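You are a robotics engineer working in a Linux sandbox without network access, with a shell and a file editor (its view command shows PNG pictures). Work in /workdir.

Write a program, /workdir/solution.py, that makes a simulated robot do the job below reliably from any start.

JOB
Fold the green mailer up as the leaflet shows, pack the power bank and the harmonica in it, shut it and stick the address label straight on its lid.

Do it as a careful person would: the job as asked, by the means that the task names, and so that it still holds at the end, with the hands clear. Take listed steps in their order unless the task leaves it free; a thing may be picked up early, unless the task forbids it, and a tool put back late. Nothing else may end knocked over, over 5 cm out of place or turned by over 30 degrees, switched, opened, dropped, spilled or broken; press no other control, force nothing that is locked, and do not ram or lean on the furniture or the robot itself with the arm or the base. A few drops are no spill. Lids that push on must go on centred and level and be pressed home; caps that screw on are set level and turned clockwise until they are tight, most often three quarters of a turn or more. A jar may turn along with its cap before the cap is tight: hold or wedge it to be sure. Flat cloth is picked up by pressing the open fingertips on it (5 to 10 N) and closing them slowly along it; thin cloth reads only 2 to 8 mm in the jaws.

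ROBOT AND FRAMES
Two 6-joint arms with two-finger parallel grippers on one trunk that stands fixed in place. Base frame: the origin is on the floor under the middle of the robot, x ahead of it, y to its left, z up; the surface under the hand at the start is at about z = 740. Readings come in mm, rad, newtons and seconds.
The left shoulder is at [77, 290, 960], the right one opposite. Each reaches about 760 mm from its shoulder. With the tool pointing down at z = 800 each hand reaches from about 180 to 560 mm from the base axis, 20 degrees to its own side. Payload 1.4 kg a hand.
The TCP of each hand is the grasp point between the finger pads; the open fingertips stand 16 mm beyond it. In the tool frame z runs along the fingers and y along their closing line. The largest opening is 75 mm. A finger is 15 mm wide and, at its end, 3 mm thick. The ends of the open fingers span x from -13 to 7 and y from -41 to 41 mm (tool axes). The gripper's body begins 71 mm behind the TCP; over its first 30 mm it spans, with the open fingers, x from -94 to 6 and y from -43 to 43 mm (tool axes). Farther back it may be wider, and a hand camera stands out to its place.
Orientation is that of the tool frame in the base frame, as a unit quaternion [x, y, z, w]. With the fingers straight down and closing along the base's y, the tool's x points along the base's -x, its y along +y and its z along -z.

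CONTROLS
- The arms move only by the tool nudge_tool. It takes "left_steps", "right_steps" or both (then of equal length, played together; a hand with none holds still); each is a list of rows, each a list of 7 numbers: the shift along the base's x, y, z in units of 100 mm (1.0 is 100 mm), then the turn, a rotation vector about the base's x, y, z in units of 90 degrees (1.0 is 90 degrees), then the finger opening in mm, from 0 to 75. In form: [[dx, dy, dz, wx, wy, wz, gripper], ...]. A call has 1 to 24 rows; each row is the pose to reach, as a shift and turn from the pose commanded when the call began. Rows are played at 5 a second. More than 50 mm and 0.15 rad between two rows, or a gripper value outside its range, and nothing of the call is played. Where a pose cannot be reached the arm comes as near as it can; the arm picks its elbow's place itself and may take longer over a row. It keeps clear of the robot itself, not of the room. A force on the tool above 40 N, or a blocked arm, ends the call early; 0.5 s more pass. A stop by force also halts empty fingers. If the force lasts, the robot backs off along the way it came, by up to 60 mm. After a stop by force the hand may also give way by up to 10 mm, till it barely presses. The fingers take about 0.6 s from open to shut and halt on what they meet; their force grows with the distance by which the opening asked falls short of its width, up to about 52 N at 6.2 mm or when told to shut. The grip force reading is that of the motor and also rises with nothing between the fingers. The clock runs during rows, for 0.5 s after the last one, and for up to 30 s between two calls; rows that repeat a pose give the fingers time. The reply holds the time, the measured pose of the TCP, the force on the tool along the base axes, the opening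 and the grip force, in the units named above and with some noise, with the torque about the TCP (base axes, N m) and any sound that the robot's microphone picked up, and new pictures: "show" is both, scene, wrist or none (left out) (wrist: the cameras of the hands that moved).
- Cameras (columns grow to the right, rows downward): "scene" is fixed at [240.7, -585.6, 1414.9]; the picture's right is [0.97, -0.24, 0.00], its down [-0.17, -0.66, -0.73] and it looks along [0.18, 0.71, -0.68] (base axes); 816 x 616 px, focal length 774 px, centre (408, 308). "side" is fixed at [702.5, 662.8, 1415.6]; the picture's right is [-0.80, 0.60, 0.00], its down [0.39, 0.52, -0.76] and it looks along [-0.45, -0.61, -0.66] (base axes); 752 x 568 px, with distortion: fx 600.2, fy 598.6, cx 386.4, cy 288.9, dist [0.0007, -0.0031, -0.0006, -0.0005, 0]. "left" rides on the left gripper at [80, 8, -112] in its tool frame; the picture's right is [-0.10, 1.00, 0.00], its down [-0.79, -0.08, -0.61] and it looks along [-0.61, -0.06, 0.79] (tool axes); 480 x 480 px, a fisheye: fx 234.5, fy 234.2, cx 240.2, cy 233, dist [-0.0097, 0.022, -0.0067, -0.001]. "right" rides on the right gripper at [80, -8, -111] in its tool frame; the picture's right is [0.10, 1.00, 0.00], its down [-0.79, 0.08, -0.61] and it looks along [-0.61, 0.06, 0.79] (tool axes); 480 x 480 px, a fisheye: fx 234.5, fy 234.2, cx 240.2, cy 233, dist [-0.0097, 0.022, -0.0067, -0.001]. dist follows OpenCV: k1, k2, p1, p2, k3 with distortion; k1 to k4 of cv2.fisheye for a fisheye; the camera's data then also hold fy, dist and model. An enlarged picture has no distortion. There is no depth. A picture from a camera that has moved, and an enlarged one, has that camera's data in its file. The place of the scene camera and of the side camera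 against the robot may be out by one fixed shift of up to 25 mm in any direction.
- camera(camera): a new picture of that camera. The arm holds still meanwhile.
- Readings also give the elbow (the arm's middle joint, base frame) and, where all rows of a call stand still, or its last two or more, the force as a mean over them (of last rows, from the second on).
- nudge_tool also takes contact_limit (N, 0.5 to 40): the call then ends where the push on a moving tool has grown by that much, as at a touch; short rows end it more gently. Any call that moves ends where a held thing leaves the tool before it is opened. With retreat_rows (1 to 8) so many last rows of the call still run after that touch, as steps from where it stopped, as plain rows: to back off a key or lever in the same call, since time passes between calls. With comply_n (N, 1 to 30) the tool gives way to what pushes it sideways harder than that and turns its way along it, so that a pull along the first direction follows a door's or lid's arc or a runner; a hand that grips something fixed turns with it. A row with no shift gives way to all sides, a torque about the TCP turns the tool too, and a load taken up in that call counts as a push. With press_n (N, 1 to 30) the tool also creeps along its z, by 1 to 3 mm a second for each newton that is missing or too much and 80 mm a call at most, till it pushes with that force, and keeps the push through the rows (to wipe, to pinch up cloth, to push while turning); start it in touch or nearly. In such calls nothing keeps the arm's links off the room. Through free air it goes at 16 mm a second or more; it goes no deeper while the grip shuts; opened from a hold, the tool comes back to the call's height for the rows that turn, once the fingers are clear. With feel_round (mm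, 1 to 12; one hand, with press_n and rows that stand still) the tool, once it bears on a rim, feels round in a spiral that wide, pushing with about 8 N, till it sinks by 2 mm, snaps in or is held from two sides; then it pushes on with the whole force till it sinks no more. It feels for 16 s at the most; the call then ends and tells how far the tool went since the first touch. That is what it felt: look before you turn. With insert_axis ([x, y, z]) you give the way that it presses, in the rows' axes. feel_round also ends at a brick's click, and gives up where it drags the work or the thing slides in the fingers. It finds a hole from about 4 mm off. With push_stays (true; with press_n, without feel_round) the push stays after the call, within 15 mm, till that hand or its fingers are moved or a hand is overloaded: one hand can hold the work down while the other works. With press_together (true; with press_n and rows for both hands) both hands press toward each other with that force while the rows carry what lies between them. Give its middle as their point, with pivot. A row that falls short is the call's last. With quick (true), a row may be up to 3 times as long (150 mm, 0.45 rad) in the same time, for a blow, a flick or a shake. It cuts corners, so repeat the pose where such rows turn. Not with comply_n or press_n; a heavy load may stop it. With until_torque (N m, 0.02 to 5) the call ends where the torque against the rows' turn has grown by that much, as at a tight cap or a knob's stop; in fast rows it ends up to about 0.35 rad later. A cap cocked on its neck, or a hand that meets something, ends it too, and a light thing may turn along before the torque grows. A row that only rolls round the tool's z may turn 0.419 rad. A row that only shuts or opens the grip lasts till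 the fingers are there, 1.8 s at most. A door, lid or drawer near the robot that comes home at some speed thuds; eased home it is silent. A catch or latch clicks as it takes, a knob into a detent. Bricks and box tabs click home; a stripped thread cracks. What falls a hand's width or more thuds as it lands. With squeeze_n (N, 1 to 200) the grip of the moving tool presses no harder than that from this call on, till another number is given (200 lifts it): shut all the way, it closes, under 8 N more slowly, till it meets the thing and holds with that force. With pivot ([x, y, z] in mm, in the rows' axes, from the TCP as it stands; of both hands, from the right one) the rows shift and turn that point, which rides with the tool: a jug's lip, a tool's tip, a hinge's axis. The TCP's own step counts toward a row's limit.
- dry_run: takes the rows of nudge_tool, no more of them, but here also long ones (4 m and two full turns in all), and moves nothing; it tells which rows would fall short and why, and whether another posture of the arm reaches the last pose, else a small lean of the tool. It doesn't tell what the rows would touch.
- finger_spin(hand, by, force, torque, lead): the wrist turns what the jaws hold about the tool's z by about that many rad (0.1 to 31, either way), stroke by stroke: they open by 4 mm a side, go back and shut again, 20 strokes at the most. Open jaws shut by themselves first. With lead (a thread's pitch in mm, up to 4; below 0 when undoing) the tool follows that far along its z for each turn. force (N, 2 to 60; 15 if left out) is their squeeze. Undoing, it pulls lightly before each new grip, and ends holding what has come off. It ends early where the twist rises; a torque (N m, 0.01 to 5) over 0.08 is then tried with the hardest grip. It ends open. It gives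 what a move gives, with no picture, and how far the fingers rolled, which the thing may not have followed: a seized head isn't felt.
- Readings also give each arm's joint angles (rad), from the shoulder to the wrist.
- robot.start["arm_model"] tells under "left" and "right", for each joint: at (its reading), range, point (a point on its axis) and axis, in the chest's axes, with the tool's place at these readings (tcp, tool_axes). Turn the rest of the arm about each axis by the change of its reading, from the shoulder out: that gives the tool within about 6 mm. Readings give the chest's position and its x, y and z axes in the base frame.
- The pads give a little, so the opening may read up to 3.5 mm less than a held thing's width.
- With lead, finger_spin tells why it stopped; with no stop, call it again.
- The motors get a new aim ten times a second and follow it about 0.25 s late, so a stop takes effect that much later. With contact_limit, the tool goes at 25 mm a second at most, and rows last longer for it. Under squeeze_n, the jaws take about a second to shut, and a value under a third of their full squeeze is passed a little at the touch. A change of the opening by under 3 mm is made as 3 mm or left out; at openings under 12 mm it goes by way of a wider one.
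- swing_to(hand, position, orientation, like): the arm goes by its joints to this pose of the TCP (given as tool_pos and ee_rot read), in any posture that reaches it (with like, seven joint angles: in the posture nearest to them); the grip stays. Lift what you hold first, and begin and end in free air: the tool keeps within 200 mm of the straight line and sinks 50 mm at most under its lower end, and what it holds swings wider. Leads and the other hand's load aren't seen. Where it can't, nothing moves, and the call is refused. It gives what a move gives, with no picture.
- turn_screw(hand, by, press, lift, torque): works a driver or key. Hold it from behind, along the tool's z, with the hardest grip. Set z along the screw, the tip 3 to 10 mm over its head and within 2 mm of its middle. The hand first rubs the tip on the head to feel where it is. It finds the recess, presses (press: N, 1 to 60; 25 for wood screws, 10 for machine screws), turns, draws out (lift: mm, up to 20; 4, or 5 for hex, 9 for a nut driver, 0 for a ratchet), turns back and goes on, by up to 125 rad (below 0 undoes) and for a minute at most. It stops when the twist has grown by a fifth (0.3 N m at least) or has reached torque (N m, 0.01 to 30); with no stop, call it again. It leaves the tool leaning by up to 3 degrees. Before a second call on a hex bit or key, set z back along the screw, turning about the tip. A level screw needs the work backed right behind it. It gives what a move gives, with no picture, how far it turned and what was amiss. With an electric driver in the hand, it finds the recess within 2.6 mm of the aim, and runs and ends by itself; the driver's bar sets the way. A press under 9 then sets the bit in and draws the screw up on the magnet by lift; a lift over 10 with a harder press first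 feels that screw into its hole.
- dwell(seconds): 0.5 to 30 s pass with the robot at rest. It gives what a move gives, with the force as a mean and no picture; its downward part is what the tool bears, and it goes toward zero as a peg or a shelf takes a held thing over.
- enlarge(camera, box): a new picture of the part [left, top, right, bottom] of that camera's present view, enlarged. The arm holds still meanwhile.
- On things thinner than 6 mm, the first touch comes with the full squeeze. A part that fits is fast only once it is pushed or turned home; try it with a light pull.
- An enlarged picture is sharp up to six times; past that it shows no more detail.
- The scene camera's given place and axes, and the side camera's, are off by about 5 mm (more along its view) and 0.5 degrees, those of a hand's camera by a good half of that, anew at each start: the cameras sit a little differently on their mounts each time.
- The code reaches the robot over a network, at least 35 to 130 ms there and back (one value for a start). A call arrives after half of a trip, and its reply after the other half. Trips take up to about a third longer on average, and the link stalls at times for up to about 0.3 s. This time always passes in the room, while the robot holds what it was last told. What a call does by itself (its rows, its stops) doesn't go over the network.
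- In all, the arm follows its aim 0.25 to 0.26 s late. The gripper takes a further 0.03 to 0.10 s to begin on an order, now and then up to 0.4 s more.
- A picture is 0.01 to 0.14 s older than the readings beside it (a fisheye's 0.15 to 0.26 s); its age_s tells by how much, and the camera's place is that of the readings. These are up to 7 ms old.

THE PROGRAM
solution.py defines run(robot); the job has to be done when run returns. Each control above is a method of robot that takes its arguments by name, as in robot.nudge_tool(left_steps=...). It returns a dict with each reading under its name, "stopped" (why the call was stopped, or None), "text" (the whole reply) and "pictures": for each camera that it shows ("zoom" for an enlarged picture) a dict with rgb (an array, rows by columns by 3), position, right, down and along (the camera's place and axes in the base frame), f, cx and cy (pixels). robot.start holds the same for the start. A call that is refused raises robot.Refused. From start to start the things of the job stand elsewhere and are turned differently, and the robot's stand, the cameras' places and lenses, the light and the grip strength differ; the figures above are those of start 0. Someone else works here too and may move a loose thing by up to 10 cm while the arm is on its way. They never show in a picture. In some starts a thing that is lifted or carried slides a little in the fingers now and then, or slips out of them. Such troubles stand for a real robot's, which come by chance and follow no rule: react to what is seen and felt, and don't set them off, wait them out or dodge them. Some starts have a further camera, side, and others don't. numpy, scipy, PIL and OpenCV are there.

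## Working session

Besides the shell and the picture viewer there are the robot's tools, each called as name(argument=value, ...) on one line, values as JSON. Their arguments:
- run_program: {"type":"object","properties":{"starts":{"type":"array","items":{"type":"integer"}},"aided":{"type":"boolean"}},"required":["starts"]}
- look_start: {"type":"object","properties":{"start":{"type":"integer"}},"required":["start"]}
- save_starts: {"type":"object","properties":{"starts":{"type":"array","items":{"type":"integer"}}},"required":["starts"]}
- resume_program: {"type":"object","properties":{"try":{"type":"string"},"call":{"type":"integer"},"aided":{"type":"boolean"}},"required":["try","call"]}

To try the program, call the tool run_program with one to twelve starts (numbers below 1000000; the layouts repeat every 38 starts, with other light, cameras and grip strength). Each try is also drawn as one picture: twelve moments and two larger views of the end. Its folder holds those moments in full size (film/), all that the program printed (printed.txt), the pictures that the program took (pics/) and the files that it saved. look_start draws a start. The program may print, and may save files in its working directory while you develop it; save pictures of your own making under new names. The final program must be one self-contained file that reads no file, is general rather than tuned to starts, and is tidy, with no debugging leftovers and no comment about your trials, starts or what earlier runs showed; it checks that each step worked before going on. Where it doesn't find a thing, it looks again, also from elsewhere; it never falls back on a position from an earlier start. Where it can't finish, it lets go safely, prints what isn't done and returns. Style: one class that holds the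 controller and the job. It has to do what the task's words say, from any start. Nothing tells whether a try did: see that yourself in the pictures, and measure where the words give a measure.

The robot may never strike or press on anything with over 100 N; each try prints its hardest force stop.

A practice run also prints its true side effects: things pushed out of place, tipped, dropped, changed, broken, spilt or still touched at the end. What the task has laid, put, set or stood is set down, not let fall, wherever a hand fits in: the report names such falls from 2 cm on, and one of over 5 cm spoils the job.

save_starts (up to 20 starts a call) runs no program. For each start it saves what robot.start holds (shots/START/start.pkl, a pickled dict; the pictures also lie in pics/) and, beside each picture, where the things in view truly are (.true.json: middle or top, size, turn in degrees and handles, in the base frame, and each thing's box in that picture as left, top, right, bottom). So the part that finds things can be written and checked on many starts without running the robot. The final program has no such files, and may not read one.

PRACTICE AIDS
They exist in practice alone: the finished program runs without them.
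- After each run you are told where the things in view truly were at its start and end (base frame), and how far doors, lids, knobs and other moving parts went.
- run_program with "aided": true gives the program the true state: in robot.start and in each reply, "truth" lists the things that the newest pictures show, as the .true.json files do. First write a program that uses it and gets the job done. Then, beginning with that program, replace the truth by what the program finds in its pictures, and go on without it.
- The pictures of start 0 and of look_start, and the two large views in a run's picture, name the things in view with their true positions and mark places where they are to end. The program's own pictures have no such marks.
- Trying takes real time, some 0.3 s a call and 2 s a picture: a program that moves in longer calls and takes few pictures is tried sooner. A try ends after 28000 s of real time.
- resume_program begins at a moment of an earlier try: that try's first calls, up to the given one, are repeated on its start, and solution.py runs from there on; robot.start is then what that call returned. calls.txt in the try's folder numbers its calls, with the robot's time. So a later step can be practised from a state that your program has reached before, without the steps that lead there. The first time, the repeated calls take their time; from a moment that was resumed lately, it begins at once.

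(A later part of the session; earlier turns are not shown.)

```bash
cd /workdir; cat dev/core.py
```

```text
"""Folds the green mailer, packs it, shuts it and labels it."""
import functools

import cv2
import numpy as np
from scipy.ndimage import map_coordinates
from scipy.spatial.transform import Rotation

LOG = []
HANDS = ("left", "right")
DEG = np.pi / 180
UP = np.array([0.0, 0.0, 1.0])
TABLE = 740.0
CARD = 3.0
JOINTS = [0, 1, 3, 4, 5, 6]
TIP = np.array([1.0, 0.0, 16.0])

# An arm's errors: joint zeros, backlash, sag, shift and turn of its foot, shift and turn of its camera.
ARM_MEAN = np.r_[0, 0, 0.7, 0, 0, 0, 0.15, 0.1, 0.03, 0.15, 0.13, 0.18, 0.05, -0.27, 0.85, 0.35,
                 0, 0, -1.5, 0, -0.75, 0, np.zeros(6)]
ARM_SPREAD = np.r_[0.6, 1, 1, 3.5, 2, 2.5, [0.04] * 6, 0.04, 0.08, 0.25, 0.25,
                   14, 8, 5, 0.7, 0.6, 0.3, 3, 3, 3, 0.25, 0.25, 0.25]
FRICTION = np.array([0.33, 1.35, 0.9, 1.15, 1.05, 0.88]) * DEG
STIFFNESS = np.array([80.0, 80.0, 80.0, 10.0, 10.0, 10.0]) * 1000


def mirrored(points):
    return [(-x, y) for x, y in points[::-1]]


def blank_panels():
    """The flat blank: name -> (parent, point on the hinge, hinge axis, outline, numbers of the cut edges)."""
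    notch = [(5, -108.7), (8.7, -112.5), (10, -117.8), (99.9, -117.8), (99.9, -58.9)]
    tuck = [(88, 231.2), (88, 266), (84.3, 275.7), (78, 282.6), (67, 286.3)]
    panels = {
        "base": (None, (0, 0), (1, 0), [(103.3, -58.9), (103.3, 58.9), (-103.3, 58.9), (-103.3, -58.9)], []),
        "front": ("base", (0, -58.9), (-1, 0), mirrored(notch) + [(0, -107.5)] + notch, [1, 8]),
        "back": ("base", (0, 58.9), (1, 0), [(99.9, 58.9), (99.9, 116.7), (-99.9, 116.7), (-99.9, 58.9)], []),
        "lid": ("back", (0, 116.7), (1, 0), [(92.1, 116.7), (92.1, 231.2), (-92.1, 231.2), (-92.1, 116.7)], []),
        "tuck": ("lid", (0, 231.2), (1, 0), tuck + mirrored(tuck), range(9)),
    }
    ear = [(99.9, 62.7), (153, 62.7), (156.2, 66), (156.2, 99.7), (132, 113.6), (99.9, 116.1)]
    wing = [(92.1, 120), (101, 122.7), (112.6, 129.8), (123.2, 140), (133.4, 154.2), (142.1, 170.5),
            (142.1, 209.8), (92.1, 227.8)]
    sides = {
        "front ear": ("front", 99.9, [(x, -y) for x, y in ear[::-1]], range(5)),
        "back ear": ("back", 99.9, ear, range(5)),
        "outer": ("base", 103.3, [(103.3, -61), (161.2, -61), (161.2, 61), (103.3, 61)], [0, 2]),
        "top": ("outer", 161.2, [(161.2, -57.3), (168.1, -57), (168.1, 57), (161.2, 57.3)], []),
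        "inner": ("top", 168.1, [(168.1, -57), (226.1, -53.7), (226.1, 53.7), (168.1, 57)], range(3)),
        "wing": ("lid", 92.1, wing, range(7)),
    }
    for side, sign in (("right", 1), ("left", -1)):
        for name, (parent, x, outline, cut) in sides.items():
            parent = f"{side} {parent}" if parent in sides else parent
            if sign < 0:
                outline, cut = mirrored(outline), [len(outline) - 2 - k for k in cut]
            panels[f"{side} {name}"] = (parent, (sign * x, 0), (0, -sign), outline, cut)
    return {name: (parent, np.array([*point, 0.0]), np.array([*axis, 0.0]), np.array(outline, float), list(cut))
            for name, (parent, point, axis, outline, cut) in panels.items()}


PANELS = blank_panels()
NAMES = list(PANELS)
ARM_AT = {"left": slice(0, 28), "right": slice(28, 56)}
BOX_AT = slice(56, 59)
FOLD_AT = {name: 58 + k for k, name in enumerate(NAMES) if k}
STATES = 58 + len(NAMES)


class Unfinished(Exception):
    """A step that could not be done."""


def unit(v):
    v = np.asarray(v, float)
    return v / np.maximum(np.linalg.norm(v, axis=-1, keepdims=True), 1e-12)


def skew(v):
    return np.array([[0, -v[2], v[1]], [v[2], 0, -v[0]], [-v[1], v[0], 0]])


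def turn(vector):
    angle = np.sqrt(np.dot(vector, vector))
    if angle < 1e-12:
        return np.eye(3)
    k = skew(np.asarray(vector) / angle)
    return np.eye(3) + np.sin(angle) * k + (1 - np.cos(angle)) * k @ k


def turn_of(matrix):
    return cv2.Rodrigues(np.ascontiguousarray(matrix))[0].ravel()


def frame(position=(0, 0, 0), axes=np.eye(3)):
    t = np.eye(4)
    t[:3, :3], t[:3, 3] = axes, position
    return t


def hinge(point, vector):
    r = turn(vector)
    return frame(point - r @ point, r)


def inverse(t):
    return frame(-t[:3, :3].T @ t[:3, 3], t[:3, :3].T)


def apply(t, points):
    return np.asarray(points, float) @ t[:3, :3].T + t[:3, 3]


def blend(a, b, share):
    """The pose that lies the given share of the way from a to b."""
    return frame(a[:3, 3] + share * (b[:3, 3] - a[:3, 3]), turn(share * turn_of(b[:3, :3] @ a[:3, :3].T)) @ a[:3, :3])


def hold_at(point, heading, lean_x=0.0, lean_y=0.0):
    """A fingertip pose: the camera side faces the heading, and the wrist leans toward +x and +y (degrees)."""
    c, s = np.cos(heading * DEG), np.sin(heading * DEG)
    down = np.array([[c, s, 0], [s, -c, 0], [0, 0, -1.0]])
    return frame(point, turn(np.array([-lean_y, lean_x, 0]) * DEG) @ down)


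def project(lens, local):
    """Pixels (centres at whole numbers) of points given in the camera's axes."""
    x, y, z = local[..., 0], local[..., 1], local[..., 2]
    if lens.get("model") == "fisheye":
        radius = np.hypot(x, y) + 1e-9
        angle = np.arctan2(radius, z)
        scale = angle * np.polyval([*lens["dist"][::-1], 1], angle ** 2) / radius
    else:
        scale = 1 / np.maximum(z, 1e-3)
    return np.stack([lens["cx"] + lens["f"] * scale * x, lens["cy"] + lens.get("fy", lens["f"]) * scale * y], -1) - 0.5


def sample(image, pixels):
    return map_coordinates(image, [pixels[..., 1], pixels[..., 0]], order=1, mode="constant", cval=np.nan)


def inside(outline, points):
    a, b = outline, np.roll(outline, -1, 0)
    x, y = points[..., 0, None], points[..., 1, None]
    rise = np.where(b[:, 1] == a[:, 1], 1e-9, b[:, 1] - a[:, 1])
    crossed = ((a[:, 1] > y) != (b[:, 1] > y)) & (x < a[:, 0] + (y - a[:, 1]) * (b[:, 0] - a[:, 0]) / rise)
    return crossed.sum(-1) % 2 == 1


@functools.lru_cache(maxsize=None)
def hand_balls(opening):
    """Balls (x, y, z, radius) that cover a gripper, its wrist and its camera, in the fingertips' frame."""
    balls = []
    for depth in (2, 7, 13, 20, 28, 36, 45, 54, 62):
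        back = np.interp(depth, [0, 7, 29, 50, 63, 70], [-6, -12, -32, -52, -72, -95])
        half = np.interp(depth, [0, 6, 26, 70], [2.5, 3, 7, 27]) / 2
        for x in np.linspace(back + half, 6 - half, int((6 - back) / max(2 * half, 8)) + 2):
            balls += [(x, side * (opening / 2 + half), -depth, half) for side in (-1, 1)]
    wide = max(46, opening / 2 + 27) - 10
    balls += [(x, y, -depth, 10) for x in np.linspace(-85, -4, 6) for y in np.linspace(-wide, wide, 7) for depth in (81, 95)]
    balls += [(-45, 0, -depth, 31) for depth in (125, 150, 175)]
    balls += [(x, 0, -136, 8) for x in range(-5, 75, 13)] + [(85, 0, -136, 23)]
    return np.array(balls)


def block_gaps(block, balls):
    """How far each ball is from a block (pose, half sizes), and the direction away from it."""
    pose, half = block
    local = apply(inverse(pose), balls[:, :3])
    over = abs(local) - half
    outside = np.maximum(over, 0) + 1e-6 * (over == over.max(1, keepdims=True))
    gaps = np.linalg.norm(outside, axis=1) + np.minimum(over.max(1), 0) - balls[:, 3]
    return gaps, unit(outside * np.sign(local)) @ pose[:3, :3].T


def panel_gaps(frames, name, balls):
    """How far each ball is from a panel."""
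    local, a = apply(inverse(frames[name]), balls[:, :3]), PANELS[name][3]
    side = np.roll(a, -1, 0) - a
    offset = local[:, None, :2] - a
    share = np.clip((offset * side).sum(2) / (side ** 2).sum(1), 0, 1)
    beside = np.linalg.norm(offset - share[..., None] * side, axis=2).min(1) * ~inside(a, local[:, :2])
    return np.hypot(beside, np.maximum(abs(local[:, 2]) - CARD / 2, 0)) - balls[:, 3]


class MailerJob:
    """The controller of both arms, the estimate of arms and mailer, and the steps of the job."""

    def __init__(self, robot):
        self.robot = robot
        self.reply = robot.start
        self.model, self.joints, self.command, self.aim, self.way = {}, {}, {}, {}, {}
        self.lag, self.lag_spread, self.grip, self.goal, self.mount = {}, {}, {}, {}, {}
        self.obstacles = {}
        chest = np.array(robot.start["chest position"])
        for hand in HANDS:
            m = robot.start["arm_model"][hand]
            axes = Rotation.from_matrix(np.array(m["tool_axes"]).T).as_matrix()
            self.model[hand] = dict(at=np.array(m["at"])[JOINTS], range=np.array(m["range"])[JOINTS],
                                    point=np.array(m["point"])[JOINTS] + chest, axis=unit(m["axis"])[JOINTS],
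                                    tool=frame(np.array(m["tcp"]) + chest, axes))
            self.way[hand] = np.zeros(6)
            self.lag[hand] = np.stack([np.zeros(6), FRICTION], 1)
            self.lag_spread[hand] = np.array([np.diag([0.3 * f, 0.3 * f]) ** 2 for f in FRICTION])
            self.grip[hand] = robot.start[f"{hand}_opening"]
        self.state = np.r_[ARM_MEAN, ARM_MEAN, np.zeros(STATES - 56)]
        self.spread = np.diag(np.r_[ARM_SPREAD, ARM_SPREAD, 30, 30, 8, np.full(STATES - 59, 0.05)] ** 2)
        self.note(robot.start)
        for hand in HANDS:
            self.command[hand], self.aim[hand] = self.read_tool(hand), self.joints[hand]
            self.goal[hand] = self.tip(hand)

    # ---- the arms

    def chain(self, hand, q):
        """The tool's pose at these joint angles, and each joint's point and axis."""
        m, t = self.model[hand], np.eye(4)
        points, axes = np.empty((6, 3)), np.empty((6, 3))
        for j in range(6):
            points[j], axes[j] = apply(t, m["point"][j]), t[:3, :3] @ m["axis"][j]
            t = t @ hinge(m["point"][j], m["axis"][j] * (q[j] - m["at"][j]))
        return t @ m["tool"], points, axes

    def solve(self, hand, tip, seed, limits):
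        """Joint angles within limits for a fingertip pose, its place before its lean, and how far they miss it."""
        q = np.clip(seed, *limits.T)
        weight = np.array([1, 1, 1, 35, 35, 35.0])
        for _ in range(50):
            t, points, axes = self.chain(hand, q)
            place = apply(t, TIP)
            error = np.r_[tip[:3, 3] - place, turn_of(tip[:3, :3] @ t[:3, :3].T)] * weight
            jacobian = np.vstack([np.cross(axes, place - points).T, axes.T]) * weight[:, None]
            for _ in range(2):
                step = np.linalg.solve(jacobian.T @ jacobian + 9 * np.eye(6), jacobian.T @ error)
                stuck = ((q <= limits[:, 0]) & (step < 0)) | ((q >= limits[:, 1]) & (step > 0))
                if not stuck.any():
                    break
                jacobian[:, stuck] = 0
            if abs(step).max() < 1e-4:
                break
            q = np.clip(q + step * min(1, 0.3 / abs(step).max()), *limits.T)
        return q, np.linalg.norm(error)

    def weight_torques(self, hand, q):
        tool, points, axes = self.chain(hand, q)
        places = np.array([(points[1] + points[2]) / 2, (points[2] + points[3]) / 2, points[4],
                           apply(tool, [-44, 0, -120])])
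        weights = np.outer([1.2, 1.0, 0.7, 0.7], -9.81 * UP)
        return np.array([np.cross(places[j:] - points[j + 1], weights[j:]).sum(0) @ axes[j + 1]
                         for j in range(4)]) / 1000

    def joint_errors(self, hand, q, way, state):
        c = state[ARM_AT[hand]]
        return (c[:6] - c[6:12] * way + np.r_[0, c[12:16] * self.weight_torques(hand, q), 0]) * DEG

    def foot(self, hand, state):
        c = state[ARM_AT[hand]]
        return frame(c[16:19]) @ hinge(self.model[hand]["point"][0], c[19:22] * DEG)

    def correction(self, hand, q, way, state):
        """What takes a pose as read to where it truly is."""
        true = self.chain(hand, q + self.joint_errors(hand, q, way, state))[0]
        return self.foot(hand, state) @ true @ inverse(self.chain(hand, q)[0])

    def read_tool(self, hand):
        return frame(self.reply[f"{hand}_tool_pos"], Rotation.from_quat(self.reply[f"{hand}_ee_rot"]).as_matrix())

    def tip(self, hand):
        """The true pose of the fingertips' end."""
        fix = self.correction(hand, self.joints[hand], self.way[hand], self.state)
        return fix @ self.read_tool(hand) @ frame(TIP)

    def motors_for(self, hand, tip, seed):
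        """The joint readings at which the fingertips truly have this pose, and by how much they miss it."""
        errors = self.joint_errors(hand, seed, 0, self.state)
        limits = self.model[hand]["range"] + errors[:, None] + [0.05, -0.05]
        q, miss = self.solve(hand, inverse(self.foot(hand, self.state)) @ tip, seed + errors, limits)
        return q - self.joint_errors(hand, q - errors, 0, self.state), miss

    def arm_balls(self, hand, q, opening):
        """Balls that cover the hand and the forearm at these joint readings."""
        tool, points, _ = self.chain(hand, q + self.joint_errors(hand, q, 0, self.state))
        foot, balls = self.foot(hand, self.state), hand_balls(round(opening)).copy()
        balls[:, :3] = apply(foot @ tool @ frame(TIP), balls[:, :3])
        links = [points[4] + s * (points[3] - points[4]) for s in (0, 0.5)]
        links += [points[3] + s * (points[2] - points[3]) for s in np.linspace(0, 1, 7)]
        return np.vstack([balls, np.c_[apply(foot, links), np.full(len(links), 45.0)]])

    def blocks(self, hand):
        """What a hand has to keep clear of, each with its margin: the robot's own platform and the things seen."""
        return [(self.foot(hand, self.state) @ frame([-40, 0, 700]), np.array([214, 900, 206.0])), *self.obstacles.values()]

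    def leaned_clear(self, hand, pose, opening):
        """The pose, leaned about the fingertips as far as it takes to clear the blocks."""
        shape = hand_balls(round(opening))
        shape, blocks = shape[shape[:, 2] < -40], self.blocks(hand)
        for _ in range(16):
            balls = np.c_[apply(pose, shape[:, :3]), shape[:, 3]]
            gaps, away = min((block_gaps(block, balls) for block in blocks), key=lambda result: result[0].min())
            k = gaps.argmin()
            if gaps[k] > -0.5:
                return pose
            lever = np.cross(balls[k, :3] - pose[:3, 3], away[k])
            pose = frame(pose[:3, 3], turn(unit(lever) * min(-gaps[k] / np.linalg.norm(lever), 1.5 * DEG)) @ pose[:3, :3])
        if gaps[k] < -6:
            raise Unfinished(f"the {hand} hand has no room at {np.round(pose[:3, 3])}")
        return pose

    def note(self, reply):
        if "left_tool_pos" in reply:
            self.reply = reply
            for hand in HANDS:
                self.joints[hand] = np.array(reply[f"{hand}_joint angles"])[JOINTS]
        return reply

    def learn_lag(self, hand):
        """Updates how far each joint rests behind its aim, from a move through free air."""
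        for j in np.nonzero(abs(self.way[hand]) > 0.99)[0]:
            row = np.array([1, self.way[hand][j]])
            spread = self.lag_spread[hand][j] + np.diag([0.08, 0.04]) ** 2 * FRICTION[j] ** 2
            gain = spread @ row / (row @ spread @ row + (0.15 * FRICTION[j]) ** 2)
            surprise = self.aim[hand][j] - self.joints[hand][j] - row @ self.lag[hand][j]
            self.lag[hand][j] += gain * np.clip(surprise, -FRICTION[j], FRICTION[j])
            self.lag_spread[hand][j] = spread - np.outer(gain, row @ spread)

    def aims(self, hand, track):
        """The motors' aims and ways along a track of (fingertip pose, opening, push), with friction made up for."""
        q, way, result = self.joints[hand], self.way[hand], []
        limits = self.model[hand]["range"]
        for pose, opening, push in track:
            new, miss = self.motors_for(hand, self.leaned_clear(hand, pose, opening), q)
            if miss > 10:
                raise Unfinished(f"the {hand} hand cannot reach {np.round(pose[:3, 3])}")
            way = np.clip(way + (new - q) / (0.1 * DEG), -1, 1)
            q = new
            aim = q + self.lag[hand][:, 0] + (self.lag[hand][:, 1] + self.state[ARM_AT[hand]][6:12] * DEG) * way
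            if push is not None:
                tool, points, axes = self.chain(hand, q)
                aim = aim + np.cross(axes, apply(tool, TIP) - points) @ push / STIFFNESS
            result.append((np.clip(aim, limits[:, 0] + 0.01, limits[:, 1] - 0.01), way, opening))
        return result

    def play(self, tracks, free=True, rest=1, **options):
        """Plays tracks of equal length for one or both hands."""
        hands = list(tracks)
        planned = {hand: self.aims(hand, tracks[hand]) for hand in hands}
        rows, last = [], {hand: self.aim[hand] for hand in hands}
        for k in range(len(planned[hands[0]])):
            parts = 1
            for hand in hands:
                a, b = self.chain(hand, last[hand])[0], self.chain(hand, planned[hand][k][0])[0]
                parts = max(parts, np.linalg.norm(b[:3, 3] - a[:3, 3]) / 42,
                            np.linalg.norm(turn_of(b[:3, :3] @ a[:3, :3].T)) / 0.13)
            for share in np.linspace(0, 1, int(np.ceil(parts)) + 1)[1:]:
                rows.append({hand: (last[hand] + share * (planned[hand][k][0] - last[hand]), *planned[hand][k][1:])
                             for hand in hands})
            last = {hand: planned[hand][k][0] for hand in hands}
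        rows += rows[-1:] * rest
        for first in range(0, len(rows), 24):
            if not self.send(rows[first:first + 24], options):
                return False
        for hand in hands:
            self.goal[hand] = tracks[hand][-1][0]
            if free:
                self.learn_lag(hand)
        return True

    def send(self, rows, options):
        steps = {}
        for hand in rows[0]:
            start, steps[f"{hand}_steps"] = self.command[hand], []
            for row in rows:
                pose = self.chain(hand, row[hand][0])[0]
                step = np.r_[(pose[:3, 3] - start[:3, 3]) / 100, turn_of(pose[:3, :3] @ start[:3, :3].T) / (np.pi / 2)]
                steps[f"{hand}_steps"].append([*map(float, step), float(row[hand][2])])
        reply = self.note(self.robot.nudge_tool(**steps, **options))
        for hand in rows[0]:
            self.aim[hand], self.way[hand], self.grip[hand] = rows[-1][hand]
            self.command[hand] = self.chain(hand, self.aim[hand])[0]
        LOG.append({h: (self.aim[h].copy(), self.joints[h].copy(), reply[h + "_contact_force"], reply[h + "_ft_torque"]) for h in HANDS})
        short = [hand for hand in HANDS if reply["stopped"] or f"{hand} hand out of reach" in reply["text"]]
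        if short:
            print("NOTE", reply["t"], reply["stopped"], [line[:330] for line in reply["text"].split("\n") if "row" in line])
        for hand in short:
            self.command[hand], self.aim[hand] = self.read_tool(hand), self.joints[hand]
            self.goal[hand] = self.tip(hand)
        if reply["stopped"]:
            raise Unfinished("a hand met something")
        return not short

    def track(self, hand, poses, step, opening=None, push=None):
        """Even steps from the hand's last goal through the given poses."""
        opening = self.grip[hand] if opening is None else opening
        result, last = [], self.goal[hand]
        for pose in poses:
            count = max(np.linalg.norm(pose[:3, 3] - last[:3, 3]) / step,
                        np.linalg.norm(turn_of(pose[:3, :3] @ last[:3, :3].T)) / min(0.12, step / 100), 1)
            result += [(blend(last, pose, s), opening, push) for s in np.linspace(0, 1, int(np.ceil(count)) + 1)[1:]]
            last = pose
        return result

    def move(self, hand, *poses, step=25.0, opening=None, push=None, free=True, rest=1, **options):
        return self.play({hand: self.track(hand, poses, step, opening, push)}, free and push is None, rest, **options)

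    def settle(self, hand, within=1.0):
        """Corrects what is left of the way to the goal."""
        for _ in range(3):
            if np.linalg.norm(self.tip(hand)[:3, 3] - self.goal[hand][:3, 3]) < within:
                break
            self.move(hand, self.goal[hand])

    def swing(self, hand, tip):
        """Goes to a pose in free air by the joints, which also makes the commanded pose known."""
        q, _ = self.motors_for(hand, tip, self.joints[hand])
        pose = self.chain(hand, q)[0]
        before = self.joints[hand]
        self.note(self.robot.swing_to(hand=hand, position=pose[:3, 3].tolist(), like=np.insert(q, 2, 0).tolist(),
                                      orientation=Rotation.from_matrix(pose[:3, :3]).as_quat().tolist()))
        self.command[hand], self.aim[hand], self.goal[hand] = pose, q, tip
        self.way[hand] = np.clip((self.joints[hand] - before) / (0.1 * DEG), -1, 1)

    # ---- pictures

    def view_of(self, hand, picture):
        rgb = picture["rgb"].astype(np.float32)
        axes = Rotation.from_matrix(np.stack([picture["right"], picture["down"], picture["along"]], 1)).as_matrix()
        soft = cv2.GaussianBlur(rgb, (0, 0), 0.7)
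        red, green, blue = cv2.split(soft)
        return dict(hand=hand, lens={k: v for k, v in picture.items() if k != "rgb"}, rgb=rgb,
                    read=frame(picture["position"], axes), joints=self.joints[hand], way=self.way[hand],
                    green=green - red, light=soft.mean(2),
                    card=((green - red > 0.2 * (green + red + 10)) & (green > 0.95 * blue)).astype(np.float32))

    def look(self, hand):
        return self.view_of(hand, self.robot.camera(camera=hand)["pictures"][hand])

    def camera_pose(self, view, state):
        c = state[ARM_AT[view["hand"]]]
        fix = self.correction(view["hand"], view["joints"], view["way"], state)
        return fix @ view["read"] @ frame(c[22:25], turn(c[25:] * DEG))

    def camera_slopes(self, view, state):
        """How the camera shifts and turns (world axes) with each of its arm's errors."""
        hand, camera = view["hand"], self.camera_pose(view, state)
        _, points, axes = self.chain(hand, view["joints"] + self.joint_errors(hand, view["joints"], view["way"], state))
        place = camera[:3, 3]
        joints = np.vstack([np.cross(axes, place - apply(self.foot(hand, state), points)).T, axes.T]) * DEG
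        foot = np.block([[np.eye(3), -skew(place - points[0]) * DEG], [np.zeros((3, 3)), np.eye(3) * DEG]])
        mount = np.kron(np.diag([1, DEG]), camera[:3, :3])
        return np.hstack([joints, -joints * view["way"], joints[:, 1:5] * self.weight_torques(hand, view["joints"]),
                          foot, mount])

    # ---- the mailer's model

    def box(self, state=None):
        """The mailer's frame: under the middle of its base, x to its right side, y toward its lid."""
        x, y, yaw = (self.state if state is None else state)[BOX_AT]
        return frame([x, y, TABLE], turn(yaw * DEG * UP))

    def fold(self, name):
        return self.state[FOLD_AT[name]]

    def panel_frames(self, state):
        frames = {"base": self.box(state) @ frame(UP * CARD / 2)}
        for name, (parent, point, axis, _, _) in PANELS.items():
            if parent:
                frames[name] = frames[parent] @ hinge(point, axis * state[FOLD_AT[name]] * DEG)
        return frames

    def edge_points(self, frames, eye):
        """Points on the rims of the faces that the eye sees: place, outward direction, edge direction, panel."""
        result = []
        for k, (name, (_, _, _, outline, cut)) in enumerate(PANELS.items()):
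            t = frames[name]
            face = np.sign(apply(inverse(t), eye)[2]) * CARD / 2
            for e in cut:
                a, b = outline[e], outline[e + 1]
                length = np.linalg.norm(b - a)
                if length < 8:
                    continue
                count, along = max(1, int((length - 4) / 5)), (b - a) / length
                for s in 2 + (length - 4) * (np.arange(count) + 0.5) / count:
                    result.append(np.r_[apply(t, [*(a + s * along), face]), t[:3, :2] @ [along[1], -along[0]],
                                        t[:3, :2] @ along, k])
        result = np.array(result)
        return result[:, :3], result[:, 3:6], result[:, 6:9], result[:, 9].astype(int)

    def hidden(self, frames, eye, points, owners):
        result = np.zeros(len(points), bool)
        for k, name in enumerate(NAMES):
            back = inverse(frames[name])
            a, b = apply(back, eye), apply(back, points)
            share = a[2] / np.where(a[2] == b[:, 2], 1e-9, a[2] - b[:, 2])
            near = (share > 0) & (share < 1) & (owners != k)
            result[near] |= inside(PANELS[name][3], (a + share[near, None] * (b[near] - a))[:, :2])
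        return result

    def find_edges(self, view, camera, frames, reach):
        """Seeks the mailer's edges within reach (pixels) of where they are expected."""
        eye, back = camera[:3, 3], inverse(camera)
        points, outward, along, owners = self.edge_points(frames, eye)
        pixel = project(view["lens"], apply(back, points))
        tangent = unit(project(view["lens"], apply(back, points + along)) - pixel)
        normal = np.stack([tangent[:, 1], -tangent[:, 0]], 1)
        normal *= np.sign(((project(view["lens"], apply(back, points + outward)) - pixel) * normal).sum(1))[:, None]
        offsets = np.arange(-reach - 1, reach + 1.01, 0.5)
        profile = sample(view["green"], pixel[:, None] + offsets[:, None] * normal[:, None])
        drop = np.nan_to_num(profile[:, :-2] - profile[:, 2:])
        best = np.argmax(drop[:, 1:-1] * (1 - 0.3 * abs(offsets[2:-2]) / reach), 1) + 1
        a, b, c = (drop[np.arange(len(points)), best + k] for k in (-1, 0, 1))
        offset = offsets[best + 1] + 0.5 * np.clip(0.5 * (a - c) / np.minimum(a - 2 * b + c, -1e-6), -1, 1) - 0.2
        found = pixel + offset[:, None] * normal
        good = (b > 7) & (b >= np.maximum(a, c)) & (sample(view["card"], found - 2.5 * normal) > 0.5)
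        good &= sample(view["light"], found + 3 * normal) > 45
        good &= ~self.hidden(frames, eye, points, owners)
        good &= ~self.hidden(frames, eye, points + 3 * outward, owners) & ~self.covered(frames, points + 3 * outward, owners)
        return points[good], owners[good], found[good], normal[good]

    def covered(self, frames, points, owners):
        result = np.zeros(len(points), bool)
        for k, name in enumerate(NAMES):
            local = apply(inverse(frames[name]), points)
            result |= (owners != k) & (abs(local[:, 2]) < 3) & inside(PANELS[name][3], local[:, :2])
        return result

    def point_slopes(self, frames, points, owners):
        """How points of the panels move with the mailer's place and folds."""
        slopes = np.zeros((len(points), 3, STATES))
        slopes[:, 0, 56] = slopes[:, 1, 57] = 1
        slopes[:, :, 58] = np.cross(UP, points - frames["base"][:3, 3]) * DEG
        for k in np.unique(owners):
            name, mine = NAMES[k], owners == k
            while name != "base":
                parent, point, axis, _, _ = PANELS[name]
                t = frames[name]
                slopes[mine, :, FOLD_AT[name]] = np.cross(t[:3, :3] @ axis, points[mine] - apply(t, point)) * DEG
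                name = parent
        return slopes

    def absorb(self, view, reaches=(8, 5, 3, 2.5, 2.5)):
        """Fits the estimate of the arm and the mailer to a picture. Returns the number of edge points that fit."""
        prior = np.r_[self.state, np.zeros(6)]
        information = np.zeros((STATES + 6, STATES + 6))
        information[:STATES, :STATES] = np.linalg.inv(self.spread)
        information[STATES:, STATES:] = np.diag(1 / np.array([0.5, 0.5, 0.5, 0.1 * DEG, 0.1 * DEG, 0.1 * DEG]) ** 2)
        x = prior.copy()

        def camera_at(x):
            camera = self.camera_pose(view, x)
            return frame(camera[:3, 3] + x[-6:-3], turn(x[-3:]) @ camera[:3, :3])

        for reach in reaches:
            frames = self.panel_frames(x)
            points, owners, found, normal = self.find_edges(view, camera_at(x), frames, reach)
            if len(points) < 8:
                return 0
            flat = np.array([apply(inverse(frames[NAMES[k]]), p) for p, k in zip(points, owners)])
            for _ in range(3):
                frames, camera = self.panel_frames(x), camera_at(x)
                stack = np.array([frames[name] for name in NAMES])[owners]
                points = np.einsum("nij,nj->ni", stack[:, :3, :3], flat) + stack[:, :3, 3]
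                misses = [((project(view["lens"], apply(inverse(camera), points + d)) - found) * normal).sum(1)
                          for d in np.vstack([np.zeros(3), np.eye(3) * 0.1])]
                miss, pull = misses[0], (np.array(misses[1:]) - misses[0]).T / 0.1
                by_camera = -np.hstack([pull, np.cross(points - camera[:3, 3], pull)])
                slopes = np.hstack([np.einsum("ni,nis->ns", pull, self.point_slopes(frames, points, owners)), by_camera])
                slopes[:, ARM_AT[view["hand"]]] = by_camera @ self.camera_slopes(view, x)
                weight = 1 / (1 + (miss / max(0.5, reach / 5)) ** 2) / max(0.7, reach / 5) ** 2
                total = information + (slopes.T * weight) @ slopes
                x -= np.linalg.solve(total, (slopes.T * weight) @ miss + information @ (x - prior))
        self.state, self.spread = x[:STATES], np.linalg.inv(total)[:STATES, :STATES]
        view["camera"], view["edges"] = camera_at(x), (found, miss, owners)
        return int((abs(miss) < 1).sum())
```

```bash
cd /workdir; cat dev/job.py; cat dev/devtools.py; cat solution.py
```

```text
from core import *
import core

SIDE = {"left": -1, "right": 1}
OTHER = {"left": "right", "right": "left"}
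CREASE = 1.2


def rest_after(most):
    """The angle to which a crease springs back from the furthest that it has been folded."""
    return max(0.0, 0.6 * (most - 13))


def between(angle, table):
    """Interpolates the rows (angle, values...) of a table."""
    table = np.array(table, float)
    return np.array([np.interp(angle, table[:, 0], column) for column in table[:, 1:].T])


class Job(MailerJob):

    def prepare(self):
        self.most = dict.fromkeys(NAMES, 0.0)
        self.load = dict.fromkeys(HANDS, 0.0)
        self.busy = ()

    # ---- touching the mailer

    def at(self, hand, point, heading, lean_x=0.0, lean_y=0.0):
        """A fingertip pose given in the mailer's frame as for the right hand, and mirrored for the left."""
        side = SIDE[hand]
        return self.box() @ hold_at(np.multiply(point, [side, 1, 1]), heading if side > 0 else -180 - heading,
                                    side * lean_x, lean_y)

    def toward(self, hand, vector):
        return self.box()[:3, :3] @ np.multiply(vector, [SIDE[hand], 1, 1])

    def local(self, hand, point=None):
        point = self.tip(hand)[:3, 3] if point is None else point
        return apply(inverse(self.box()), point) * [SIDE[hand], 1, 1]

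    def folded(self, angles):
        state = self.state.copy()
        for name, angle in angles.items():
            state[FOLD_AT[name]] = angle
        return self.panel_frames(state)

    def creased(self, name, angle):
        self.most[name] = max(self.most[name], angle)
        self.state[FOLD_AT[name]] = rest_after(self.most[name])

    def ready(self, hand):
        """Takes the hand up and out to its side of the mailer."""
        self.move(hand, self.at(hand, (235, -40, 140), -80, 15, -15), opening=0, step=35)

    def press(self, hand, pose, force):
        """Sets the shut fingers down at a pose and bears on it."""
        self.move(hand, frame(UP * 8) @ pose, opening=0, step=15)
        self.settle(hand, 1.5)
        self.play({hand: self.track(hand, [pose], 3, push=-2 * UP) + [(pose, 0, -f * UP) for f in (4, force / 2, force)]}, False)
        self.load[hand] = force

    def ease(self, hand, *poses, step=12):
        """Takes the push off the hand where it is, then goes on through the poses."""
        here = self.goal[hand] = self.tip(hand)
        rows = [(here, self.grip[hand], -self.load[hand] * share * UP) for share in (0.5, 0.15, 0)]
        self.load[hand] = 0
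        self.play({hand: rows + self.track(hand, poses, step)}, False)

    def hold(self, hand, point, attitude, force=18, over=75):
        pose = self.at(hand, (*point, CARD), *attitude)
        self.move(hand, frame(UP * over) @ pose, opening=0)
        self.press(hand, pose, force)

    def let_go(self, hand, over=75):
        self.ease(hand, frame(UP * 15) @ self.tip(hand), frame(UP * over) @ self.goal[hand])
        self.ready(hand)

    def lift(self, hand, edge, y, radius, attitude, angle, radial=6.0):
        """Raises a flap that lies on the table by the friction of the fingertips on its outer edge."""
        def pose(x, z, t=0):
            return self.at(hand, (x, y, z), *between(t, attitude))

        edge += 2.5
        self.move(hand, pose(edge + 6, 50), opening=0)
        self.move(hand, pose(edge + 6, 10), step=15)
        self.settle(hand, 1.5)
        self.move(hand, pose(edge + 6, 0), step=3, push=-4 * UP, rest=0)
        self.play({hand: [(pose(edge + 4 * (1 - k), 0), 0, self.toward(hand, [-radial * k, 0, -5]))
                          for k in (0.15, 0.3, 0.5, 0.75, 1)]}, False)
        pivot = self.local(hand) - [radius, 0, 0]
        self.trace("loaded", hand, self.local(hand))
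        reached, along = 0.0, 1.5
        for _ in range(25):
            rows = []
            for t in np.minimum(reached + np.array([2, 4, 7, 10]), angle + 3):
                c, s = np.cos(t * DEG), np.sin(t * DEG)
                rows.append((pose(pivot[0] + radius * c, pivot[2] + radius * s, t), 0,
                             self.toward(hand, [-radial * c - along * s, 0, along * c - radial * s])))
            self.play({hand: rows}, False, rest=0)
            arm = self.local(hand) - pivot
            before, reached = reached, np.arctan2(arm[2], arm[0]) / DEG
            self.trace("", hand, arm, reached, along)
            if np.hypot(arm[0], arm[2]) < radius - 10 or reached > angle - 3:
                break
            along += 0.7 * np.clip((7 - (reached - before)) / 5, -1, 1)
        x, _, z = self.local(hand)
        self.ease(hand, pose(x + 14, z + 3, reached), pose(x + 30, z + 15, reached), step=7)
        return reached

    def finger_pose(self, hand, point, attitude, opening, roll=0.0):
        """The hand's pose that puts the end of its lower finger's pad at a point."""
        pose = self.at(hand, point, *attitude)
        pose[:3, :3] = turn(self.box()[:3, 0] * roll * DEG) @ pose[:3, :3]
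        return pose @ frame([0, opening / 2 * np.sign(pose[2, 1]), 0])

    def finger(self, hand):
        """Where the end of the lower finger's pad is."""
        tip = self.tip(hand)
        return self.local(hand, apply(tip, [0, -self.grip[hand] / 2 * np.sign(tip[2, 1]), 0]))

    def drive(self, hand, row, values, push, most, chunk=4):
        """Follows rows (pose, opening, way, side push), pushing along the way as hard as it takes to keep up."""
        parts = np.array_split(values, max(1, len(values) // chunk))
        for k, part in enumerate(parts + [values[-1:]] * 4):
            rows = [row(value) for value in part]
            self.play({hand: [(pose, opening, way * push + side) for pose, opening, way, side in rows]}, False, rest=0)
            behind = (rows[-1][0][:3, 3] - self.tip(hand)[:3, 3]) @ rows[-1][2]
            self.trace("", hand, part[-1], behind, push)
            if k >= len(parts) - 1 and (behind < 2 or push >= most):
                break
            push = np.clip(push + 0.18 * behind, 0, most)
        return push, behind

    def release(self, hand, row, values, push):
        """Goes back along such rows, easing the push off."""
        shares = np.clip(np.linspace(0.8, -0.3, len(values)), 0, 1)
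        self.play({hand: [(pose, opening, (way * push + side) * share)
                          for (pose, opening, way, side), share in zip(map(row, values), shares)]}, False, rest=0)

    def sweep(self, hand, name, on, path, last, push, most, clear, enter=None, leave=None):
        """Folds a crease to an angle by pushing on the outside of a panel, and lets it spring back."""
        _, point, axis, _, _ = PANELS[name]

        def row(angle, beside=None, back=0.0):
            frames = self.folded({name: angle})
            x, y, off, *attitude = between(angle, path)
            place = apply(frames[on], [(beside or x) * SIDE[hand], y, -off])
            way = np.cross(frames[name][:3, :3] @ axis, place - apply(frames[name], point))
            pose = self.at(hand, self.local(hand, place), *attitude) @ frame([0, 0, -back])
            pose[2, 3] = max(pose[2, 3], TABLE + 5)
            return pose, 0, unit(way), 0

        first = self.fold(name) - clear
        self.move(hand, frame(UP * 70) @ row(first, enter, 10)[0], opening=0)
        self.move(hand, row(first, enter)[0], row(first)[0], step=10, free=False, rest=0)
        push, behind = self.drive(hand, row, np.linspace(first, last, int((last - first) / 4))[1:], push, most)
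        self.creased(name, last)
        first = self.fold(name) - clear
        self.release(hand, row, np.linspace(last, first, 12), push)
        self.move(hand, row(first, leave)[0], row(first, leave, 60)[0], step=15, free=False)

    def trace(self, *what):
        pass

    # ---- the steps

    def start_back(self, hand):
        """Bends a back ear up a little, slides a finger under it, and raises the back wall."""
        opening, attitude = 42, (-90, 62, 0)
        self.hold(OTHER[hand], (15, 15), (-15, 16, -8), 21)
        angle = self.lift(hand, 156.2, 89, 56, [(0, -90, -3, -10), (60, -90, 10, -10)], 41)
        self.creased(f"{hand} back ear", angle)

        def pose(x, z=0.0, angle=0.0):
            c, s = np.cos(angle * DEG), np.sin(angle * DEG)
            return self.finger_pose(hand, (x, 58.9 + 47 * c, 2.5 + z + 47 * s), attitude, opening, min(angle + 3, 32))

        def row(angle):
            way = self.toward(hand, [0, -np.sin(angle * DEG), np.cos(angle * DEG)])
            return pose(93, 0, angle), opening, way, self.toward(hand, [-2, 0, 0])

        self.move(hand, pose(190, 60), opening=opening)
        self.move(hand, pose(168, 9), step=15)
        self.settle(hand, 1.5)
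        self.move(hand, pose(168, -1), step=3, push=-4 * UP)
        self.trace("down", hand, self.finger(hand))
        rows = [(pose(x, -1), opening, self.toward(hand, [np.interp(x, [100, 125], [-6, -1]), 0, np.interp(x, [105, 135], [-2, -4])]))
                for x in range(162, 100, -6)]
        rows += [(pose(x, 0, angle), opening, self.toward(hand, [angle / 4 - 6, 0, angle / 2.5]))
                 for x, angle in ((99, 2), (96, 4), (93, 7), (93, 10), (93, 14))]
        self.play({hand: rows}, False)
        self.trace("wedged", hand, self.finger(hand))
        push, behind = self.drive(hand, row, np.arange(16, 37, 4), 7, 11, chunk=3)
        self.trace("lifted", hand, self.finger(hand))
        self.creased("back", 32)
        self.release(hand, row, np.arange(28, 3, -6), push)
        self.move(hand, pose(175, 2), pose(200, 50), step=15, free=False)

    def crease_back(self, hand):
        holder = OTHER[hand]
        path = [(0, 112, 185, 5, -90, 54, -12), (30, 76, 185, 5, -90, 54, -12), (90, 70, 185, 5, -90, 52, -8),
                (125, 70, 114, 5, -90, 40, -5), (170, 65, 106, 5, -90, 30, 0)]
        self.hold(holder, (15, 15), (-15, 16, -8), 18, over=85)
        self.sweep(hand, "back", "lid", path, 76, 2, 6, 12, 156, 156)
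        self.let_go(holder, 85)
        self.trace("half", hand)
        self.hold(holder, (195, 0), (-90, 20, -10), 20)
        self.sweep(hand, "back", "lid", path, 150, 1, 11, 18, 156, 156)
        self.ready(hand)
        self.let_go(holder)

    def start_front(self, hand):
        """Rocks the mailer onto its lid, takes the raised front wall between the fingers and turns it up."""
        other = OTHER[hand]

        def pose(angle, raised=0.0):
            c, s = np.cos(angle * DEG), np.sin(angle * DEG)
            return self.at(hand, (72, -58.9 - 28 * c, raised + 1.5 + 28 * s), 0, 0, angle - 90)

        self.let_go(hand)
        self.hold(other, (50, 130), (-60, 15, -25), 10)
        self.trace("tipped", other)
        self.move(hand, self.at(hand, (170, -110, 90), -30, 10, -25))
        under = self.finger_pose(hand, (72, -97, 7), (0, 0, -42), 64)
        before = frame(self.toward(hand, [0, -22, 0])) @ under
        self.move(hand, frame(UP * 40) @ before, before, under, opening=64, step=12)
        self.trace("under", hand, self.finger(hand))
        pinch = self.at(hand, (72, -80, 50), 0, 0, -42)
        self.play({hand: [(blend(under, pinch, share), 64 * (1 - share), None) for share in np.linspace(0.2, 1, 5)]}, False, 2)
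        self.trace("pinched", hand, self.finger(hand))
        self.ease(other, frame(UP * 50) @ self.tip(other))
        self.ready(other)
        self.move(hand, *[pose(angle, max(0, 75 - angle)) for angle in range(55, 116, 10)], step=8, push=-4 * UP)
        self.trace("turned", hand, self.finger(hand))
        self.creased("front", 105)
        self.move(hand, *[pose(angle) for angle in range(105, 59, -15)], step=10, free=False)
        self.move(hand, pose(60), opening=20, rest=2)
        self.move(hand, pose(60) @ frame([0, 0, -40]), frame(UP * 40) @ pose(60) @ frame([0, 0, -40]), step=12)

    def crease_front(self, hand):
        other = OTHER[hand]

        def row(angle):
            c, s = np.cos(angle * DEG), np.sin(angle * DEG)
            attitude = between(angle, [(45, 0, 8, -40), (90, 0, 20, -32), (150, 0, 24, -22)])
            pose = self.at(hand, (62, -58.9 - 49 * c - 4 * s, 1.5 + 49 * s - 4 * c), *attitude)
            return pose, 0, self.toward(hand, [0, s, c]), 0

        self.hold(other, (45, 12), (-25, 28, -18), 21, over=70)
        self.trace("held", other)
        first = self.fold("front") - 22
        self.move(hand, frame(self.toward(hand, [0, -18, 50])) @ row(first)[0], opening=0)
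        self.move(hand, frame(self.toward(hand, [0, -18, 0])) @ row(first)[0], row(first)[0], step=10)
        push, behind = self.drive(hand, row, np.arange(first + 4, 151, 4), 0.5, 11)
        self.trace("swept", hand, self.finger(hand))
        self.creased("front", 145)
        self.release(hand, row, np.arange(140, 60, -9), push)
        self.move(hand, frame(UP * 60) @ self.goal[hand], step=15)
        self.ready(hand)
        self.ease(other, frame(UP * 15) @ self.tip(other), frame(UP * 70) @ self.tip(other))

    def crease_ears(self, hand):
        back = [(-20, 140, 75, 9, -90, 46, 2), (10, 140, 75, 8, -95, 44, 5), (40, 140, 75, 7, -95, 48, 0), (70, 140, 75, 5, -105, 48, -16),
                (100, 140, 75, 5, -118, 46, -28), (125, 140, 74, 5, -130, 36, -38), (150, 140, 73, 5, -138, 28, -42), (168, 140, 73, 5, -130, 18, -48)]
        front = [(-20, 140, -75, 12, -138, -8, -28), (10, 140, -75, 8, -140, -2, -32), (40, 140, -75, 5, -135, 12, -32), (70, 140, -75, 5, -135, 26, -30),
                 (100, 140, -75, 5, -135, 36, -22), (125, 140, -74, 5, -138, 36, -10), (150, 140, -73, 5, -148, 36, 2), (168, 140, -73, 5, -152, 30, 12)]
        self.hold(OTHER[hand], (50, 5), (-90, 18, -26), 18, over=95)
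        self.sweep(hand, f"{hand} back ear", f"{hand} back ear", back, 165, 0.5, 2.5, 14, 175)
        self.trace("back ear", hand)
        self.move(hand, self.at(hand, (170, -70, 100), -125, 15, -25))
        self.sweep(hand, f"{hand} front ear", f"{hand} front ear", front, 165, 0.5, 2.5, 16)
        self.trace("front ear", hand)
        self.ready(hand)
        self.let_go(OTHER[hand], 95)

    def raise_side(self, hand):
        """Raises an outer side wall against the ears."""
        name = f"{hand} outer"
        path = [(0, 205, 0, 5, -90, 56, -8), (25, 190, 0, 5, -90, 56, -8), (60, 160, 0, 5, -90, 52, -12), (90, 152, 0, 5, -90, 40, -25)]
        angle = self.lift(hand, 226.1, 0, 123, [(0, -90, -3, -10), (60, -90, 10, -10)], 30, radial=5.5)
        self.creased(name, angle)
        self.trace("lifted", hand)
        self.sweep(hand, name, name, path, 92, 1, 4, 8, 245)

    def roll_side(self, hand):
        """Rolls a side over the ears with one finger while the other backs the outer wall, and pinches it home."""
        names = [f"{hand} {part}" for part in ("outer", "top", "inner")]

        def row(total, back=0.0):
            frames = self.folded({name: np.clip(total - 90 * k, -90 * (k == 0), 90) for k, name in enumerate(names)})
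            off, *attitude = between(total, [(40, 6, -90, 45, -10), (90, 5, -90, 22, -15), (150, 3, -90, 0, -22), (180, 1.5, -90, 0, -24)])
            x, y, z = self.local(hand, apply(frames[names[2]], [212 * SIDE[hand], -6, -off]))
            opening = np.clip(np.interp(total, [185, 205], [113, 105]) - x, 0, 64)
            pose = self.at(hand, (x, y, z), *attitude)
            pose = pose @ frame([0, opening / 2 * np.sign(pose[:3, 1] @ self.toward(hand, [1, 0, 0])), -back])
            way = frames[names[2]][:3, 2] if total < 180 else -UP
            return pose, opening, way, self.toward(hand, [np.interp(total, [170, 200], [0, -1.5]), 0, 0])

        first = self.fold(names[0]) - 12
        self.move(hand, row(first, 50)[0], opening=64)
        self.move(hand, row(first)[0], step=10, rest=0)
        push, behind = self.drive(hand, row, np.arange(first + 4, 262, 4), 0.5, 5)
        self.trace("rolled", hand)
        pose = row(270)[0]
        self.play({hand: [(pose, opening, -UP) for opening in (12, 6, 0, 0, 0)]}, False)
        self.trace("pinched", hand, self.reply[f"{hand}_opening"], self.reply["text"].count("click"))
        self.move(hand, pose, opening=30, rest=2, free=False)
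        self.move(hand, pose @ frame([0, 0, -70]), step=12)
        for name in names:
            self.state[FOLD_AT[name]] = 90

    def sides(self, hand):
        self.hold(OTHER[hand], (48, -8), (-90, 12, -24), 18, over=95)
        self.raise_side(hand)
        self.trace("raised", hand)
        self.roll_side(hand)
        self.ready(hand)
        self.let_go(OTHER[hand], 95)
import pickle,numpy as np,os,glob
np.set_printoptions(suppress=True,linewidth=200,precision=1,floatmode='fixed')
def truth(reply): return {t['name']:t for t in reply.get('truth',[])}
class Counter:
    def __init__(s,robot,n=0): s._r=robot;s.n=n;s.Refused=robot.Refused;s.start=robot.start;s.last=robot.start
    def __getattr__(s,name):
        f=getattr(s._r,name)
        def g(**k):
            r=f(**k);s.n+=1;s.last=r;return r
        return g
def dev(J,n=0): J.robot=Counter(J.robot,n)
def checkpoint(J,name):
    d={k:v for k,v in J.__dict__.items() if k!='robot' and not callable(v)}
    pickle.dump((J.robot.n,d),open(f'ck_{name}.pkl','wb'));print('checkpoint',name,'call',J.robot.n)
def restore(cls,robot,path):
    n,d=pickle.load(open(path,'rb'));J=cls.__new__(cls);J.__dict__.update(d);J.robot=Counter(robot,n);return J
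SHORT={'front wall':'front','back wall':'back','tuck flap':'tuck'}
def folds(reply):
    out={}
    for t in reply.get('truth',[]):
        if 'now' in t:
            n=t['name'][13:];n=SHORT.get(n,n).replace(' wall top',' top').replace(' wall','').replace('lid wing','wing');out[n]=t['now']
    T={t['name'][13:]:t for t in reply.get('truth',[])}
    yaw=YAW[0]=T['']['yaw'] if '' in T and T[''].get('tilt',0)<3 else YAW[0]
    ey=np.array([-np.sin(np.radians(yaw)),np.cos(np.radians(yaw)),0])
    def ang(n,sy):
        for side,sg in(('left',1),('right',-1)):
            t=T.get(side+' '+n)
            if t:
                a=np.array(t['axis'])*sg;v=np.degrees(np.arctan2(a[2]*sy,a@ey));return v+360 if v<-90 else v
    for n,k,sy in(('back ear','back',1),('front ear','front',-1)):
        if k not in out and ang(n,sy) is not None:out[k]=float(round(ang(n,sy),1))
    if 'lid' not in out and 'back' in out and ang('lid wing',1) is not None:out['lid']=float(round(ang('lid wing',1)-out['back'],1))
    return out
YAW=[-90]
def show(J,tag=''):
    r=J.robot.last;T=truth(r);b=T.get('green mailer',{})
    print(tag,f"#{J.robot.n}",b.get('centre'),b.get('yaw'),b.get('tilt'),{k.replace('right ','R').replace('left ','L'):v for k,v in folds(r).items() if abs(v)>0.5})
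def snap(J,cam='side',size=330,at=(0,20,30)):
    from core import project,apply
    c=J.fixed[cam];P=apply(J.box(),at)-c['position']
    loc=np.array([P@c['right'],P@c['down'],P@c['along']]);u=project({k:v for k,v in c.items() if k!='model'},loc);w=size/2*c['f']/loc[2]
    H,W=c['shape']
    b=[int(max(0,u[0]-w*1.32)),int(max(0,u[1]-w)),int(min(W,u[0]+w*1.32)),int(min(H,u[1]+w))]
    return J.robot.enlarge(camera=cam,box=b)
def fixed(J,start):
    st=pickle.load(open(f'/workdir/shots/{start}/start.pkl','rb'))
    J.fixed={k:{**{a:b for a,b in p.items() if a!='rgb'},'shape':p['rgb'].shape[:2]} for k,p in st['pictures'].items()}
def where(J,h):
    from core import inverse
    t=inverse(J.box())@J.tip(h);g=inverse(J.box())@J.goal[h]
    return f"{h[0]} tip {t[:3,3]} goal {g[:3,3]} F {J.box()[:3,:3].T@np.array(J.reply[h+'_contact_force'])}"
def handsnap(J,h,point,size=50):
    from core import project,apply,inverse
    if h not in J.mount:
        v=J.look(h);J.mount[h]=(inverse(J.read_tool(h))@v['read'],v['lens'])
    m,lens=J.mount[h]
    cam=J.camera_pose(dict(hand=h,joints=J.joints[h],way=J.way[h],read=J.read_tool(h)@m),J.state)
    loc=apply(inverse(cam),point);u=project(lens,loc);w=size/2*lens['f']/np.linalg.norm(loc)
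    return J.robot.enlarge(camera=h,box=[int(max(0,u[0]-w)),int(max(0,u[1]-w)),int(min(480,u[0]+w)),int(min(480,u[1]+w))])
def F3(J,names):
    f=folds(J.reply);return ' '.join(f"{f.get(n,np.nan):.1f}" for n in names)
def devjob(path):
    import job
    class D(job.Job):
        def trace(s,tag,hand,*a):
            f={k.replace('right ','R').replace('left ','L'):round(v) for k,v in folds(s.reply).items() if abs(v)>0.9}
            b=truth(s.reply).get('green mailer')
            if b:
                d=job.apply(job.inverse(s.box()),b['centre']);d=(round(d[0]),round(d[1]),round(b['yaw']-s.state[58]),round(b['tilt']))
                if max(map(abs,d))>1:f['box']=d
            if tag in s.__dict__.get('shots',()):s.robot.enlarge(camera=hand,box=[90,130,390,430])
            if not tag:
                if s.__dict__.get('quiet'):return
                last=s.__dict__.get('lastf',{});s.lastf=f;f={k:v for k,v in f.items() if last.get(k)!=v}
                print('  ',*[np.round(x,1) for x in a],str(f).replace("'","").replace(' ',''),end=';');return
            print(f'#{s.robot.n}',tag,*[np.round(x,1) if not isinstance(x,str) else x for x in a],'err',s.local(hand)-s.local(hand,s.goal[hand][:3,3]),str(f).replace("'","").replace(' ',''))
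        def sync(s,tag=''):
            """aided: take the truth as the estimate"""
            s.reply=dict(s.reply,truth=s.robot.last.get('truth',[]))
            T=truth(s.reply);b=T['green mailer'];old=s.state[56:59].copy()
            A=[];
            fr=s.folded({})
            for n,t in T.items():
                if 'pivot' in t:
                    k=list(folds({'truth':[t]}))[0]
                    if job.PANELS[k][0]=='base':A.append((job.PANELS[k][1][:2],t['pivot'][:2]))
            yaw=b['yaw']
            for k,v in folds(s.reply).items():s.state[job.FOLD_AT[k]]=v
            if len(A)>=2:
                a=np.array([x for x,_ in A]+[[0,0]]);c=np.array([x for _,x in A]+[b['centre'][:2]]);a-=a.mean(0);c-=c.mean(0)
                y2=np.degrees(np.arctan2((a[:,0]*c[:,1]-a[:,1]*c[:,0]).sum(),(a*c).sum()));yaw=np.clip(y2,yaw-.5,yaw+.5)
            s.state[56:59]=[*b['centre'][:2],yaw];show(s,tag)
    def make(robot):
        J=restore(D,robot,path)
        if not hasattr(J,'most'):J.prepare()
        if not J.__dict__.get('obstacles'):J.obstacles={'feeder':(job.frame([392,-348,778],job.turn([0,0,np.radians(-85)])),np.array([68,78,46.]))}
        return J
    return make
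import sys
sys.path.insert(0,'/workdir/dev')
from job import *
from devtools import *
def run(robot):
    J=devjob('/workdir/runs/037_start29/ck_c.pkl')(robot)
    J.state[FOLD_AT['back']]=79;J.state[FOLD_AT['left back ear']]=-2.4;J.state[FOLD_AT['right back ear']]=-4
    J.quiet=True
    J.crease_ears('right');J.look('right');J.sync('ears');checkpoint(J,'d')
    J.crease_ears('left');J.look('left');J.sync('ears');checkpoint(J,'e')
    if min(J.fold(n) for n in NAMES if 'ear' in n)<70:return
    J.quiet=False
    J.sides('left');J.look('left');J.sync('side');checkpoint(J,'f')
```

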